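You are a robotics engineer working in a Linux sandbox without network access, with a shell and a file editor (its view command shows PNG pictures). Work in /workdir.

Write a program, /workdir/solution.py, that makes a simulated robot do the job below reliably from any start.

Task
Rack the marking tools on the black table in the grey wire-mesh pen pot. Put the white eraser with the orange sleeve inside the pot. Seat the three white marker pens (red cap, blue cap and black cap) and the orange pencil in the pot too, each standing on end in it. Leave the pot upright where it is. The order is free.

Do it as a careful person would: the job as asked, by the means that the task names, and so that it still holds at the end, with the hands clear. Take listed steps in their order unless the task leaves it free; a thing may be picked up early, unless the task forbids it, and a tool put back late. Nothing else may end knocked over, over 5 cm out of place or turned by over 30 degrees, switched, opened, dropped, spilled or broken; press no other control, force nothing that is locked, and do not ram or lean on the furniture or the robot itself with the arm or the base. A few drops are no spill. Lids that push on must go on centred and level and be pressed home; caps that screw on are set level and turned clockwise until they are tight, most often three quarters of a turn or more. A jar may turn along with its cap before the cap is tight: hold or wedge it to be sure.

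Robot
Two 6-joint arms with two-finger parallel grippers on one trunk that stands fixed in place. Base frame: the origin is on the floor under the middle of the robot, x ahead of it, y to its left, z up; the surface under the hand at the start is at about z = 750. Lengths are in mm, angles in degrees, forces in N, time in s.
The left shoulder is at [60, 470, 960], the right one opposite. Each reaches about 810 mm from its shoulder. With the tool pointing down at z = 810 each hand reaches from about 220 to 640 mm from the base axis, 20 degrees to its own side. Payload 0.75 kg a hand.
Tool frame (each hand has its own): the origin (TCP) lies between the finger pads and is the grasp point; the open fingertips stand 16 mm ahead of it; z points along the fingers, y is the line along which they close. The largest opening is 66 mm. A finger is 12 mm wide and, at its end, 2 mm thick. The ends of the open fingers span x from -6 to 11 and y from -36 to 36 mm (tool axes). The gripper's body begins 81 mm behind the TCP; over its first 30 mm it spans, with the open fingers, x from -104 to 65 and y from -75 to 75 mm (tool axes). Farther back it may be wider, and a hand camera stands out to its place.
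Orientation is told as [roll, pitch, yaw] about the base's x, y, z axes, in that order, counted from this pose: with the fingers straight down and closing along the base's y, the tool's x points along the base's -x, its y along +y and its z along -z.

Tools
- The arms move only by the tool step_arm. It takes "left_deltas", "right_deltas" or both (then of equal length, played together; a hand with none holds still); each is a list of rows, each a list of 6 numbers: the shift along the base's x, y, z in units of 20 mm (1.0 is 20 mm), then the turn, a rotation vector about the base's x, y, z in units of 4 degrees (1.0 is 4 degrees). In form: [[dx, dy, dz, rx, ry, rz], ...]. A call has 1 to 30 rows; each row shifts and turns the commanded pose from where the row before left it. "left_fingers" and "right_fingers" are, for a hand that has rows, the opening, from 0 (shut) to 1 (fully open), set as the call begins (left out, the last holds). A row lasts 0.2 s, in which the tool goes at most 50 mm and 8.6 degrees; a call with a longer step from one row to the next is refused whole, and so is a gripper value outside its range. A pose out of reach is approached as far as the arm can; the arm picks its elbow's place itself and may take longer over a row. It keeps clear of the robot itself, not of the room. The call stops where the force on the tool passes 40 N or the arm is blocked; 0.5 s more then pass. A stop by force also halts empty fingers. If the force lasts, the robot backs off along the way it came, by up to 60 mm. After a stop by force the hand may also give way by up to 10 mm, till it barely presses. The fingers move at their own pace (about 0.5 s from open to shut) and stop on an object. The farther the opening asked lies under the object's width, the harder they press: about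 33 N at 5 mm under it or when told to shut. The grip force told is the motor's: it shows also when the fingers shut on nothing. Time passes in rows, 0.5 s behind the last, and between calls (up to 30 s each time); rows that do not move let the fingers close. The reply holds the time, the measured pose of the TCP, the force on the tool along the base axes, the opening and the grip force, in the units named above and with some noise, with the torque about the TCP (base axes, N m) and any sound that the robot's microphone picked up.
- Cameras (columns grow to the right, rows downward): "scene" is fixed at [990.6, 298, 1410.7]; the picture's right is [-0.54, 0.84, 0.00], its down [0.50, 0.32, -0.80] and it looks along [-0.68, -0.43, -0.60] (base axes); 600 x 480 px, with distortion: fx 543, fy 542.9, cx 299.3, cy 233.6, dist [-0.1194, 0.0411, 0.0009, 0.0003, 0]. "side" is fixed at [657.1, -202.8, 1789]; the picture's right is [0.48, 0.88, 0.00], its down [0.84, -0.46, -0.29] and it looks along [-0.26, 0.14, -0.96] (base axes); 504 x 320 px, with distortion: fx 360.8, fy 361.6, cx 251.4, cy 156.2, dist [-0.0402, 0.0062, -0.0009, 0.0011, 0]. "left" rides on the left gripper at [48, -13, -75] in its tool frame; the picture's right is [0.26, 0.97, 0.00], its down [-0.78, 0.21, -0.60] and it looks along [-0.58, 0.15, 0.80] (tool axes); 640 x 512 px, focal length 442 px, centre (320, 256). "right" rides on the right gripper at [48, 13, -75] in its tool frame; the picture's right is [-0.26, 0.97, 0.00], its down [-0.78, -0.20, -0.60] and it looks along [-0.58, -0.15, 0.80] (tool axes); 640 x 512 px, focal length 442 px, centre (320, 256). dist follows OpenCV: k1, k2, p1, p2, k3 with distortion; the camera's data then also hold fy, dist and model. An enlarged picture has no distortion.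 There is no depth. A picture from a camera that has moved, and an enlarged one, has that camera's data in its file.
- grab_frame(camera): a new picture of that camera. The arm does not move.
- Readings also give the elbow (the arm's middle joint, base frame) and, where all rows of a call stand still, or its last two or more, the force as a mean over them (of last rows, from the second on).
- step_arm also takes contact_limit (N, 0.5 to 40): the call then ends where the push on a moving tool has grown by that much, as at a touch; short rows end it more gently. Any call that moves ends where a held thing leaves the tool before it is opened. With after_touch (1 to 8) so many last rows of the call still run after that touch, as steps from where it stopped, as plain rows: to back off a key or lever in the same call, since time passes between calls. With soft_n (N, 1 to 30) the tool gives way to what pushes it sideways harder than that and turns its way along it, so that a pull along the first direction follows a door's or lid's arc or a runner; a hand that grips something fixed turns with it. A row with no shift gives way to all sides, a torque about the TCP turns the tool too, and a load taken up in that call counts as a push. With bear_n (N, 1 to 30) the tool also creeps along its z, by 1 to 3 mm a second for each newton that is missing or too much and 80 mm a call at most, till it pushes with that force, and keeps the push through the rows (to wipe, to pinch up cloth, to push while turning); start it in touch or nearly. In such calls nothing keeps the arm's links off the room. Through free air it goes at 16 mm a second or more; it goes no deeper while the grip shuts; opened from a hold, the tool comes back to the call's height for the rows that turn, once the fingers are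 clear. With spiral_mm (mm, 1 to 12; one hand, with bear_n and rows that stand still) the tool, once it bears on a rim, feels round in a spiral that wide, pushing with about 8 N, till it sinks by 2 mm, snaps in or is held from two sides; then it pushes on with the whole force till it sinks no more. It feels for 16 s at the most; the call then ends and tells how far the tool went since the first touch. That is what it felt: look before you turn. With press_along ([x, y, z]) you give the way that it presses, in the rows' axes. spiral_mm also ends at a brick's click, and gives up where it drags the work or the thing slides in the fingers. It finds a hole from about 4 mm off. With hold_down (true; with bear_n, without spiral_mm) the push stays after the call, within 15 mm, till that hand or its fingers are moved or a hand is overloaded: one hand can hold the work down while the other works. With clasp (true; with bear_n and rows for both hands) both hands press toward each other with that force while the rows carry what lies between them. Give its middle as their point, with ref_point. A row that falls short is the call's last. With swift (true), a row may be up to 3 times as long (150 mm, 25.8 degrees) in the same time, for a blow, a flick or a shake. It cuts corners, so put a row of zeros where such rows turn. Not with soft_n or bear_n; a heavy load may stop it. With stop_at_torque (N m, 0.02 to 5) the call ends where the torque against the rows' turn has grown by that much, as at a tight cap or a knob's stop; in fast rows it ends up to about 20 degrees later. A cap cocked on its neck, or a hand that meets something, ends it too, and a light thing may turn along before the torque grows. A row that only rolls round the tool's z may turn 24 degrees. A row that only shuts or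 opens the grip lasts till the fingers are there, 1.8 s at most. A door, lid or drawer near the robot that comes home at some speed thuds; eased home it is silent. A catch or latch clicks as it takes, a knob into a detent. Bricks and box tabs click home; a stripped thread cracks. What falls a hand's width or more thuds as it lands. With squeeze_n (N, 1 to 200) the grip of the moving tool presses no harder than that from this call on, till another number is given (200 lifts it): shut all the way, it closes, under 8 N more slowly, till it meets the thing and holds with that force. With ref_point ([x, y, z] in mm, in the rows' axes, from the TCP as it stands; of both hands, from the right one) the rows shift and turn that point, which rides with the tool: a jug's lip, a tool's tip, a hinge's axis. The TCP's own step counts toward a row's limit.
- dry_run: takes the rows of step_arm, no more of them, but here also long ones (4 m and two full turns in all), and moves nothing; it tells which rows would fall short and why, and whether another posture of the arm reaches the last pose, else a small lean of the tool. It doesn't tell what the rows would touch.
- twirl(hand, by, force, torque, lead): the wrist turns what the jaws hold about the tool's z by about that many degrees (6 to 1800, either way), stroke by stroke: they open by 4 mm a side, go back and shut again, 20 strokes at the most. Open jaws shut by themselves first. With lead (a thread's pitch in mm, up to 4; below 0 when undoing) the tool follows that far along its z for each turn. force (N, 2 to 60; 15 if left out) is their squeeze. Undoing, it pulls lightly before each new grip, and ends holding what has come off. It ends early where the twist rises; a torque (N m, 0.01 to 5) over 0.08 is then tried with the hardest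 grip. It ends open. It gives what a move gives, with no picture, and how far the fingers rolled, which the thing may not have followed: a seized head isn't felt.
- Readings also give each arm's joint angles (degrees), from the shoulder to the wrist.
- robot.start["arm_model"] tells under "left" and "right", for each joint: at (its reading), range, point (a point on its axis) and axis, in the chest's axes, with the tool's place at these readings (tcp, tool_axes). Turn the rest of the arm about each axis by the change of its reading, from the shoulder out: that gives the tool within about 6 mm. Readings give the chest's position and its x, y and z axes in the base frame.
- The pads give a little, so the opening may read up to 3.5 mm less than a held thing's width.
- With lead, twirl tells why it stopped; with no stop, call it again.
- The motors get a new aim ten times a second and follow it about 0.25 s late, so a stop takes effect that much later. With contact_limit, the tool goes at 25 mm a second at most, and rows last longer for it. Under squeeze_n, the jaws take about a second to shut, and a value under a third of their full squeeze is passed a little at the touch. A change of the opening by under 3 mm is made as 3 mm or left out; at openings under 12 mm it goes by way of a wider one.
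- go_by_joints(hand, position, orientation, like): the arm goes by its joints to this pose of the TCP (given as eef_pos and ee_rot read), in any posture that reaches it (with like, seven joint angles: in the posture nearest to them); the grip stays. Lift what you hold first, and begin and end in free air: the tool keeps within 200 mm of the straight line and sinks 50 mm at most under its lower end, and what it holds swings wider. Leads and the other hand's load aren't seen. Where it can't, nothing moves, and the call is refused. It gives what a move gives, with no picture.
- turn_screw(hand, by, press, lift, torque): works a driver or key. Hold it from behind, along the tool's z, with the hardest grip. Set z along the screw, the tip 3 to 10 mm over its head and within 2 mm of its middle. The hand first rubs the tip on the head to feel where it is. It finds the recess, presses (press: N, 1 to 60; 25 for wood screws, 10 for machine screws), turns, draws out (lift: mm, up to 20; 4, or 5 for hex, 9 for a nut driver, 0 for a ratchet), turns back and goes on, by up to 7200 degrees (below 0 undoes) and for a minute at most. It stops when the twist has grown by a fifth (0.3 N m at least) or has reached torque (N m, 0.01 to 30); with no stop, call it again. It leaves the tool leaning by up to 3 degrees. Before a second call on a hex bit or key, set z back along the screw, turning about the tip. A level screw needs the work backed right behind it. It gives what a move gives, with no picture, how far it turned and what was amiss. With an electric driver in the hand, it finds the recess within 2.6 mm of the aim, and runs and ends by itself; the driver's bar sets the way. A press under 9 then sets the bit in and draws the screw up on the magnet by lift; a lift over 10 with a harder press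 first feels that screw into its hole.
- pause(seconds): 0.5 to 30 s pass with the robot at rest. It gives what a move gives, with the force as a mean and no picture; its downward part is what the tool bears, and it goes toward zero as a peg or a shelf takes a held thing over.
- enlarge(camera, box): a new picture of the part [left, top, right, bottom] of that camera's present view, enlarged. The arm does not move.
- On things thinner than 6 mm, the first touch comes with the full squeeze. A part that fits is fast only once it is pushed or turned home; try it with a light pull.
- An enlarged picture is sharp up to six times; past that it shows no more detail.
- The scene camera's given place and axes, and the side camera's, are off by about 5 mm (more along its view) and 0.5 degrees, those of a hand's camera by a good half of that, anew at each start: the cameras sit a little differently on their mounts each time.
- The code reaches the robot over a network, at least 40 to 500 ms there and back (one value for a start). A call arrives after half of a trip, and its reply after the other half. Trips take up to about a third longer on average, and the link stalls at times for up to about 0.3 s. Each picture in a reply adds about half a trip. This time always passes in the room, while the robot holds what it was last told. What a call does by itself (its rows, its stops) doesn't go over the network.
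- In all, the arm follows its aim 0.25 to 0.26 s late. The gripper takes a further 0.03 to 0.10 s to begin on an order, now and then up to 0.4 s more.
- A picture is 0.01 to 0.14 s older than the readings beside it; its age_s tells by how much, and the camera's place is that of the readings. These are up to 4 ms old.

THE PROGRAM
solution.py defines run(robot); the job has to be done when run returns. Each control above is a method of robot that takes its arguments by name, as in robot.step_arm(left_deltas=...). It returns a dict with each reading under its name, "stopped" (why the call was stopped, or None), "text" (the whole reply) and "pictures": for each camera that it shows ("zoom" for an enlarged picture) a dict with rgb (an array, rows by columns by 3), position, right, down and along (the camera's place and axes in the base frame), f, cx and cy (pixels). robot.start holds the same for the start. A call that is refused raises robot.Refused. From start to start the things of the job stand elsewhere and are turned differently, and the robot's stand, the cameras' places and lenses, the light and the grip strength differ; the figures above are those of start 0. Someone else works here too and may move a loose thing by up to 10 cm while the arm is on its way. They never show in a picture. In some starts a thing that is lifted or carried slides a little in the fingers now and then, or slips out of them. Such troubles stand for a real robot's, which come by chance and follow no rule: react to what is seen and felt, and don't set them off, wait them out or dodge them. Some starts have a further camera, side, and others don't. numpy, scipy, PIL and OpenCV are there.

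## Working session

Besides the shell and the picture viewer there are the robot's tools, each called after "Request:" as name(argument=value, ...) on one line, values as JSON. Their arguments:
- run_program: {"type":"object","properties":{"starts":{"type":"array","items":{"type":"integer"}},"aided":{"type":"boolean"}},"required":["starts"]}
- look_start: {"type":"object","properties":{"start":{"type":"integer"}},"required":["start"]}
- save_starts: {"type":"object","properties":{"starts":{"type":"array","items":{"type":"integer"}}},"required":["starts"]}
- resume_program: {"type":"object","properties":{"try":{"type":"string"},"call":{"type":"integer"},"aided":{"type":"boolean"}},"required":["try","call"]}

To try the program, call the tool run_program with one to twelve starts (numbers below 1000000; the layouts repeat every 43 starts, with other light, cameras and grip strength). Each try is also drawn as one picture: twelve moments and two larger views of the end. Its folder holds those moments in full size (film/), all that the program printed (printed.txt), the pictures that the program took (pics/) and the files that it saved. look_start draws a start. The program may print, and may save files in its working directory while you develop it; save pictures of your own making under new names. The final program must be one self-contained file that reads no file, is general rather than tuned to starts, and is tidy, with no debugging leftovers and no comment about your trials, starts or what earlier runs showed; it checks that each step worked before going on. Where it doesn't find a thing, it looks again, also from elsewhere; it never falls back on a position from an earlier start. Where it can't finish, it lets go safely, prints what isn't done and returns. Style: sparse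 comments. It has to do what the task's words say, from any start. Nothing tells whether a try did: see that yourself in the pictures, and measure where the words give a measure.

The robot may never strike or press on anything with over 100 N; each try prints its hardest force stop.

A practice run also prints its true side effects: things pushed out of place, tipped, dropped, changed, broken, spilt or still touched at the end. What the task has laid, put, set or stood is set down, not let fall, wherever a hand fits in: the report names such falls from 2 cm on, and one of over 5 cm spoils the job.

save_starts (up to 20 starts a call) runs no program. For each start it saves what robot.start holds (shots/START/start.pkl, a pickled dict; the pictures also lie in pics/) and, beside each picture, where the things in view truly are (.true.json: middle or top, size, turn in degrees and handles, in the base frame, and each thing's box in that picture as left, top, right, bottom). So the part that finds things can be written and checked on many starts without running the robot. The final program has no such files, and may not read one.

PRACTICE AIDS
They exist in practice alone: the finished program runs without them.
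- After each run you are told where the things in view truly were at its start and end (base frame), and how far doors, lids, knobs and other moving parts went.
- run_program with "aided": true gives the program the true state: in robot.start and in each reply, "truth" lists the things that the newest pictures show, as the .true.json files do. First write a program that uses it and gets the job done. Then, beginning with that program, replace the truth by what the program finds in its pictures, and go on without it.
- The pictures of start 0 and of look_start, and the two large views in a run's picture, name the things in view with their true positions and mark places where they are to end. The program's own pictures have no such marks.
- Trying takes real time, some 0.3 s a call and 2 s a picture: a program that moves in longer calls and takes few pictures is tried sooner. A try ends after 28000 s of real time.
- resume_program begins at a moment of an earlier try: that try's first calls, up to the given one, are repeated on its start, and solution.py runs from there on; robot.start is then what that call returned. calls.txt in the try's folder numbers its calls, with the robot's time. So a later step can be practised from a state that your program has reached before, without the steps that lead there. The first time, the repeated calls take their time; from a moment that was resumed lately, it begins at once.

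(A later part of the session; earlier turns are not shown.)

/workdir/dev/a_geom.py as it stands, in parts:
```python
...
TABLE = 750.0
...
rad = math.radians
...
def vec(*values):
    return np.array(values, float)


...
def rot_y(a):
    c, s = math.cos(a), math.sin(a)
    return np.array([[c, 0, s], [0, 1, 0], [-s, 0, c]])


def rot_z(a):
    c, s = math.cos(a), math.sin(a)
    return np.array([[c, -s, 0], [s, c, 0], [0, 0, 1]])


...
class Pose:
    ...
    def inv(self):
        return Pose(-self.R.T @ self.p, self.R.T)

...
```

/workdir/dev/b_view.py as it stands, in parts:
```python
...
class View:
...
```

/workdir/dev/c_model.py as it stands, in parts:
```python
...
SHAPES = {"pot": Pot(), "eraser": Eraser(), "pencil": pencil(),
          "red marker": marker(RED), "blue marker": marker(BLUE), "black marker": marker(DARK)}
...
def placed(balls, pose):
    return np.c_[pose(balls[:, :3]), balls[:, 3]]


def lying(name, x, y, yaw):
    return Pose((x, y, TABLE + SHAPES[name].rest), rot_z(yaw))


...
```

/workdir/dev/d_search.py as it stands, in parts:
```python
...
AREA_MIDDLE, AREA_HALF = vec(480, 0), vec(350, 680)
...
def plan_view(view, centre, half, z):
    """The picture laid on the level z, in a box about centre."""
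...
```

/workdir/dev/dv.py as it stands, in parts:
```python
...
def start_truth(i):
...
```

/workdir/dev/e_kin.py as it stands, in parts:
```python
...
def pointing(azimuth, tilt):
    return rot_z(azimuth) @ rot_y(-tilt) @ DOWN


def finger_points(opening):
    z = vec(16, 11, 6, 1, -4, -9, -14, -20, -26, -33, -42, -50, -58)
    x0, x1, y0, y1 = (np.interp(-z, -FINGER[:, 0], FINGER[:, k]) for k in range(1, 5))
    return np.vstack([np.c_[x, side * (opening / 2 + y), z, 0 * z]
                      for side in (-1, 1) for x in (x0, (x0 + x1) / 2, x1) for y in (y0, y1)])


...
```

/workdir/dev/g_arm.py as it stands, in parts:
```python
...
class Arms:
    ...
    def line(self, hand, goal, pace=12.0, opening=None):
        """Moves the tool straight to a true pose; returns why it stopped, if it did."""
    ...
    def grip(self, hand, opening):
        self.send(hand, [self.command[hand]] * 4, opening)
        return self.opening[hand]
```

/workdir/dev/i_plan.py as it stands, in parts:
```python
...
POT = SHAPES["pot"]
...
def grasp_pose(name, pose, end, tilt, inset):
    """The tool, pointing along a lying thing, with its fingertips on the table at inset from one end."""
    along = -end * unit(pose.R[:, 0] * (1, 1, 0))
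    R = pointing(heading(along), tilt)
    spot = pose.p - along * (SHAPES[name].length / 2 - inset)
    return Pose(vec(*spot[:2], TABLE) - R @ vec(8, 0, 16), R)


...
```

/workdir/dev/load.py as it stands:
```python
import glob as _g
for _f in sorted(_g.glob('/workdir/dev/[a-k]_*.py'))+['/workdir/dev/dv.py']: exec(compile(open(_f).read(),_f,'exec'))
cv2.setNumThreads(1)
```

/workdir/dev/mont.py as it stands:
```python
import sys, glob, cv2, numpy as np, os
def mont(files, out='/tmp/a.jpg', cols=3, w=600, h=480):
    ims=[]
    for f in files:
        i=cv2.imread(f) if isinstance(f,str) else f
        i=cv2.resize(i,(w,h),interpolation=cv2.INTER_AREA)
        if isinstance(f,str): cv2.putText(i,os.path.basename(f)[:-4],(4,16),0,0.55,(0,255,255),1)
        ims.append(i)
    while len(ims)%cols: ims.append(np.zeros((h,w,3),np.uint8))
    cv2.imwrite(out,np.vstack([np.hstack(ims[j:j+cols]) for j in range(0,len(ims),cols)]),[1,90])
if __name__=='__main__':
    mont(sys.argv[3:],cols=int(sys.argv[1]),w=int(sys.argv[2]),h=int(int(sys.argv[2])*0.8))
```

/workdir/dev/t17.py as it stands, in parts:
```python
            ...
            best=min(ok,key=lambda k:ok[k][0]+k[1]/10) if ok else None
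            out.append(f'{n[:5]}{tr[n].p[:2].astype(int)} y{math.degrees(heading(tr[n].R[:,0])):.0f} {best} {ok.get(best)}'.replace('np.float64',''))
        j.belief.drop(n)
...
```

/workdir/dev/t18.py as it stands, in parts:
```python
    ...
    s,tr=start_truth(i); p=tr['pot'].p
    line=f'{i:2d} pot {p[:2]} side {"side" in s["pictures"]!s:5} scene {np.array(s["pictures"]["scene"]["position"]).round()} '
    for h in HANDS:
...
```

```bash
cd /workdir/dev && cat > t19.py <<'E'
exec(open('load.py').read())
POT.floor=4
def depth(grip,opening,tilt,roll,margin=2.5):
    thing,fingers=placed(SHAPES['eraser'].balls,grip),finger_points(opening)
    R=pointing(0,rad(tilt))@rot_z(roll); best=(99,0)
    hp,tp=placed(fingers,Pose(R=R)),placed(thing,Pose(R=R))
    for x in np.arange(-25,26,1.0):
        pts=np.vstack([hp,tp]); out=np.hypot(pts[:,0]+x,pts[:,1])+pts[:,3]>POT.inner-margin
        lowest=(tp[:,2]-tp[:,3]).min()
        z=max(POT.height+margin-(pts[out,2]-pts[out,3]).min(),POT.floor-lowest)
        best=min(best,(round(z+lowest-POT.floor),x))
    ax=R@grip.R[:,0]; c=R@grip.p
    return best, round(math.degrees(math.acos(abs(ax[2])))), round(c[0]+best[1])
P=lying('eraser',0,0,0)
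for t1 in (32,40,47,52):
  for inset in (7,3):
    g=grasp_pose('eraser',P,1,rad(t1),inset).inv()@P
    print('direct',t1,inset,[(t,depth(g,27,t,math.pi)) for t in (5,15,25,35,43,50)])
for thin in (0,1):
  for t in (0,10,20,30):
    for roll in (0,math.pi,math.pi/2):
      R=pointing(0,rad(t))@rot_z(roll)
      S=Pose((0,0,31),rot_z((math.pi/2)*(thin if roll!=math.pi/2 else 1-thin))@rot_y(-math.pi/2))
      tool=Pose(vec(0,0,62-9)-R@vec(2.5,0,16),R)
      print('standing thin',thin,'tilt',t,'roll',round(roll,1),depth(tool.inv()@S,17 if thin else 27,t,roll))
E
python3 t19.py | sed 's/np.float64//g'
```

```text
direct 32 7 [(5, ((34, (7.0)), 53, -6)), (15, ((27, (9.0)), 43, 0)), (25, ((24, (11.0)), 33, 7)), (35, ((27, (13.0)), 23, 14)), (43, ((31, (14.0)), 15, 19)), (50, ((37, (2.0)), 8, 10))]
direct 32 3 [(5, ((37, (10.0)), 53, -7)), (15, ((24, (9.0)), 43, -3)), (25, ((21, (11.0)), 33, 5)), (35, ((23, (13.0)), 23, 12)), (43, ((27, (14.0)), 15, 18)), (50, ((33, (2.0)), 8, 10))]
direct 40 7 [(5, ((25, (3.0)), 45, -9)), (15, ((22, (9.0)), 35, 2)), (25, ((20, (11.0)), 25, 9)), (35, ((24, (13.0)), 15, 17)), (43, ((28, (14.0)), 7, 22)), (50, ((35, (2.0)), 0, 13))]
direct 40 3 [(5, ((26, (6.0)), 45, -9)), (15, ((18, (9.0)), 35, 0)), (25, ((17, (11.0)), 25, 8)), (35, ((20, (13.0)), 15, 16)), (43, ((25, (14.0)), 7, 21)), (50, ((31, (2.0)), 0, 13))]
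direct 47 7 [(5, ((21, (-1.0)), 38, -11)), (15, ((18, (9.0)), 28, 4)), (25, ((17, (11.0)), 18, 12)), (35, ((22, (13.0)), 8, 19)), (43, ((27, (14.0)), 0, 25)), (50, ((35, (2.0)), 7, 16))]
direct 47 3 [(5, ((17, (1.0)), 38, -12)), (15, ((14, (9.0)), 28, 2)), (25, ((14, (11.0)), 18, 11)), (35, ((18, (13.0)), 8, 19)), (43, ((23, (14.0)), 0, 25)), (50, ((31, (2.0)), 7, 17))]
direct 52 7 [(5, ((18, (-3.0)), 33, -12)), (15, ((16, (9.0)), 23, 6)), (25, ((16, (11.0)), 13, 14)), (35, ((21, (13.0)), 3, 21)), (43, ((30, (2.0)), 5, 15)), (50, ((35, (2.0)), 12, 19))]
direct 52 3 [(5, ((14, (-2.0)), 33, -13)), (15, ((12, (9.0)), 23, 4)), (25, ((12, (11.0)), 13, 13)), (35, ((17, (13.0)), 3, 21)), (43, ((26, (2.0)), 5, 15)), (50, ((31, (2.0)), 12, 19))]
standing thin 0 tilt 0 roll 0 ((6, (-3.0)), 0, -6)
standing thin 0 tilt 0 roll 3.1 ((6, (-4.0)), 0, -2)
standing thin 0 tilt 0 roll 1.6 ((6, (-1.0)), 0, -1)
standing thin 0 tilt 10 roll 0 ((9, (-1.0)), 0, -1)
standing thin 0 tilt 10 roll 3.1 ((10, (-1.0)), 0, 4)
standing thin 0 tilt 10 roll 1.6 ((7, (5.0)), 0, 8)
standing thin 0 tilt 20 roll 0 ((8, (10.0)), 0, 13)
standing thin 0 tilt 20 roll 3.1 ((10, (10.0)), 0, 18)
standing thin 0 tilt 20 roll 1.6 ((15, (7.0)), 0, 12)
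standing thin 0 tilt 30 roll 0 ((13, (12.0)), 0, 18)
standing thin 0 tilt 30 roll 3.1 ((16, (12.0)), 0, 22)
standing thin 0 tilt 30 roll 1.6 ((23, (8.0)), 0, 16)
standing thin 1 tilt 0 roll 0 ((0, (-5.0)), 0, -8)
standing thin 1 tilt 0 roll 3.1 ((0, (-5.0)), 0, -2)
standing thin 1 tilt 0 roll 1.6 ((0, (-3.0)), 0, -3)
standing thin 1 tilt 10 roll 0 ((0, (5.0)), 0, 5)
standing thin 1 tilt 10 roll 3.1 ((0, (6.0)), 0, 11)
standing thin 1 tilt 10 roll 1.6 ((0, (5.0)), 0, 8)
standing thin 1 tilt 20 roll 0 ((2, (9.0)), 0, 12)
standing thin 1 tilt 20 roll 3.1 ((4, (10.0)), 0, 18)
standing thin 1 tilt 20 roll 1.6 ((7, (8.0)), 0, 13)
standing thin 1 tilt 30 roll 0 ((8, (12.0)), 0, 18)
standing thin 1 tilt 30 roll 3.1 ((16, (3.0)), 0, 13)
standing thin 1 tilt 30 roll 1.6 ((16, (10.0)), 0, 18)
```

```bash
cd /workdir/runs/009_start19/pics && ls *.png | tr '\n' ' '; cd /workdir/dev; python3 mont.py 3 520 $(ls ../runs/009_start19/pics/*.png | tail -n 12 | head -n 12)
```

```text
000_left.png 000_right.png 000_scene.png 000_side.png 003_scene.png 004_side.png 007_right.png 010_right.png 014_right.png 017_right.png 021_right.png 025_right.png 029_right.png 031_right.png 039_right.png 043_right.png 046_right.png 054_right.png 057_right.png 058_zoom.png 059_zoom.png 061_right.png 065_right.png 070_right.png 071_zoom.png 073_zoom.png 077_right.png 078_zoom.png 080_zoom.png 085_left.png 088_left.png 092_left.png 094_left.png 098_left.png 102_left.png 105_left.png 108_left.png 115_left.png 119_left.png 120_zoom.png 121_zoom.png 124_left.png 133_left.png 141_left.png 142_zoom.png 143_zoom.png 147_left.png 148_zoom.png 149_zoom.png 155_right.png 158_right.png 161_right.png 167_right.png 171_right.png 172_zoom.png 173_zoom.png 175_right.png 181_right.png 187_right.png 188_zoom.png 189_zoom.png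 193_right.png 194_zoom.png 195_zoom.png 198_right.png 201_right.png 203_right.png 210_right.png 214_right.png 215_zoom.png 216_zoom.png 218_right.png 222_right.png 229_right.png 230_zoom.png 231_zoom.png 235_right.png 236_zoom.png 237_zoom.png 
```

View /tmp/a.jpg

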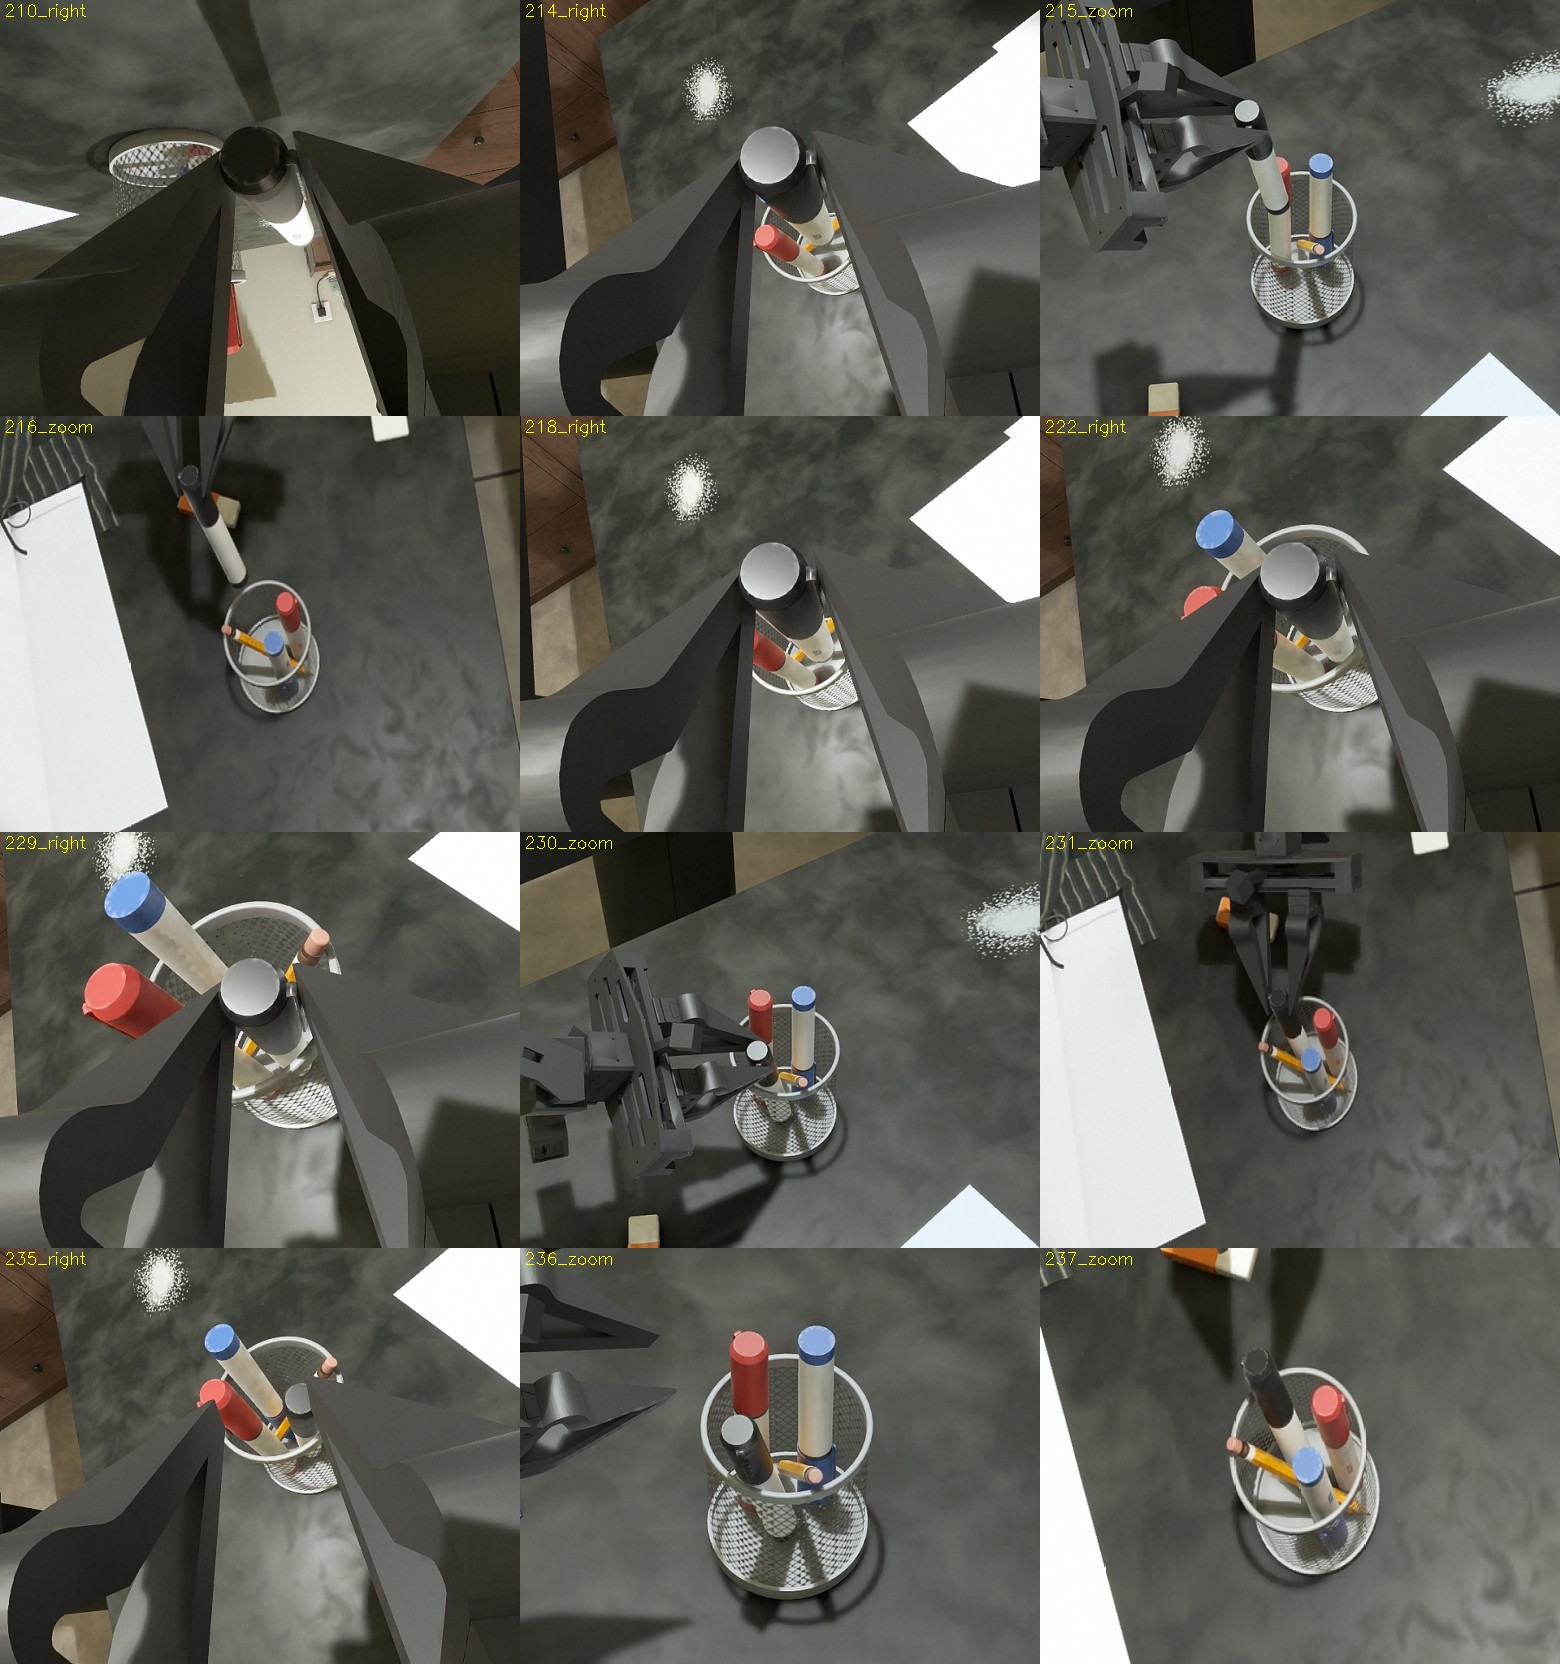

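```bash
cd /workdir/dev && cat > t20.py <<'E'
exec(open('load.py').read())
ims=[]
for i in range(int(sys.argv[1]),int(sys.argv[2])):
    s,tr=start_truth(i); v=View(s['pictures']['scene'],'scene')
    rgb,seen,pts=plan_view(v,AREA_MIDDLE,AREA_HALF,TABLE+4)
    level=np.log(cv2.GaussianBlur(rgb,(0,0),1.0).mean(2)+15)
    mid=seen&(np.abs(pts[...,0]-430)<150)&(np.abs(pts[...,1])<400)
    ground=cv2.morphologyEx(level,cv2.MORPH_OPEN,np.ones((31,31),np.uint8))
    base=np.median(level[mid])
    bright=level-np.minimum(ground,base+0.35)>0.6
    im=np.clip(rgb[...,::-1]*1.3,0,255).astype(np.uint8); im[~seen]=0
    im[bright&seen]=im[bright&seen]//2+np.array([0,0,127],np.uint8)
    for x in (290,580): cv2.line(im,(int((x-130)/2),0),(int((x-130)/2),680),(0,255,0),1)
    for y in (-420,420): cv2.line(im,(0,int((y+680)/2)),(350,int((y+680)/2)),(0,255,0),1)
    cv2.putText(im,str(i),(5,25),0,0.9,(0,255,255),2); ims.append(im)
mont(ims,cols=8,w=235,h=456)
E
python3 t20.py 0 30
```

```text
(no output)
```

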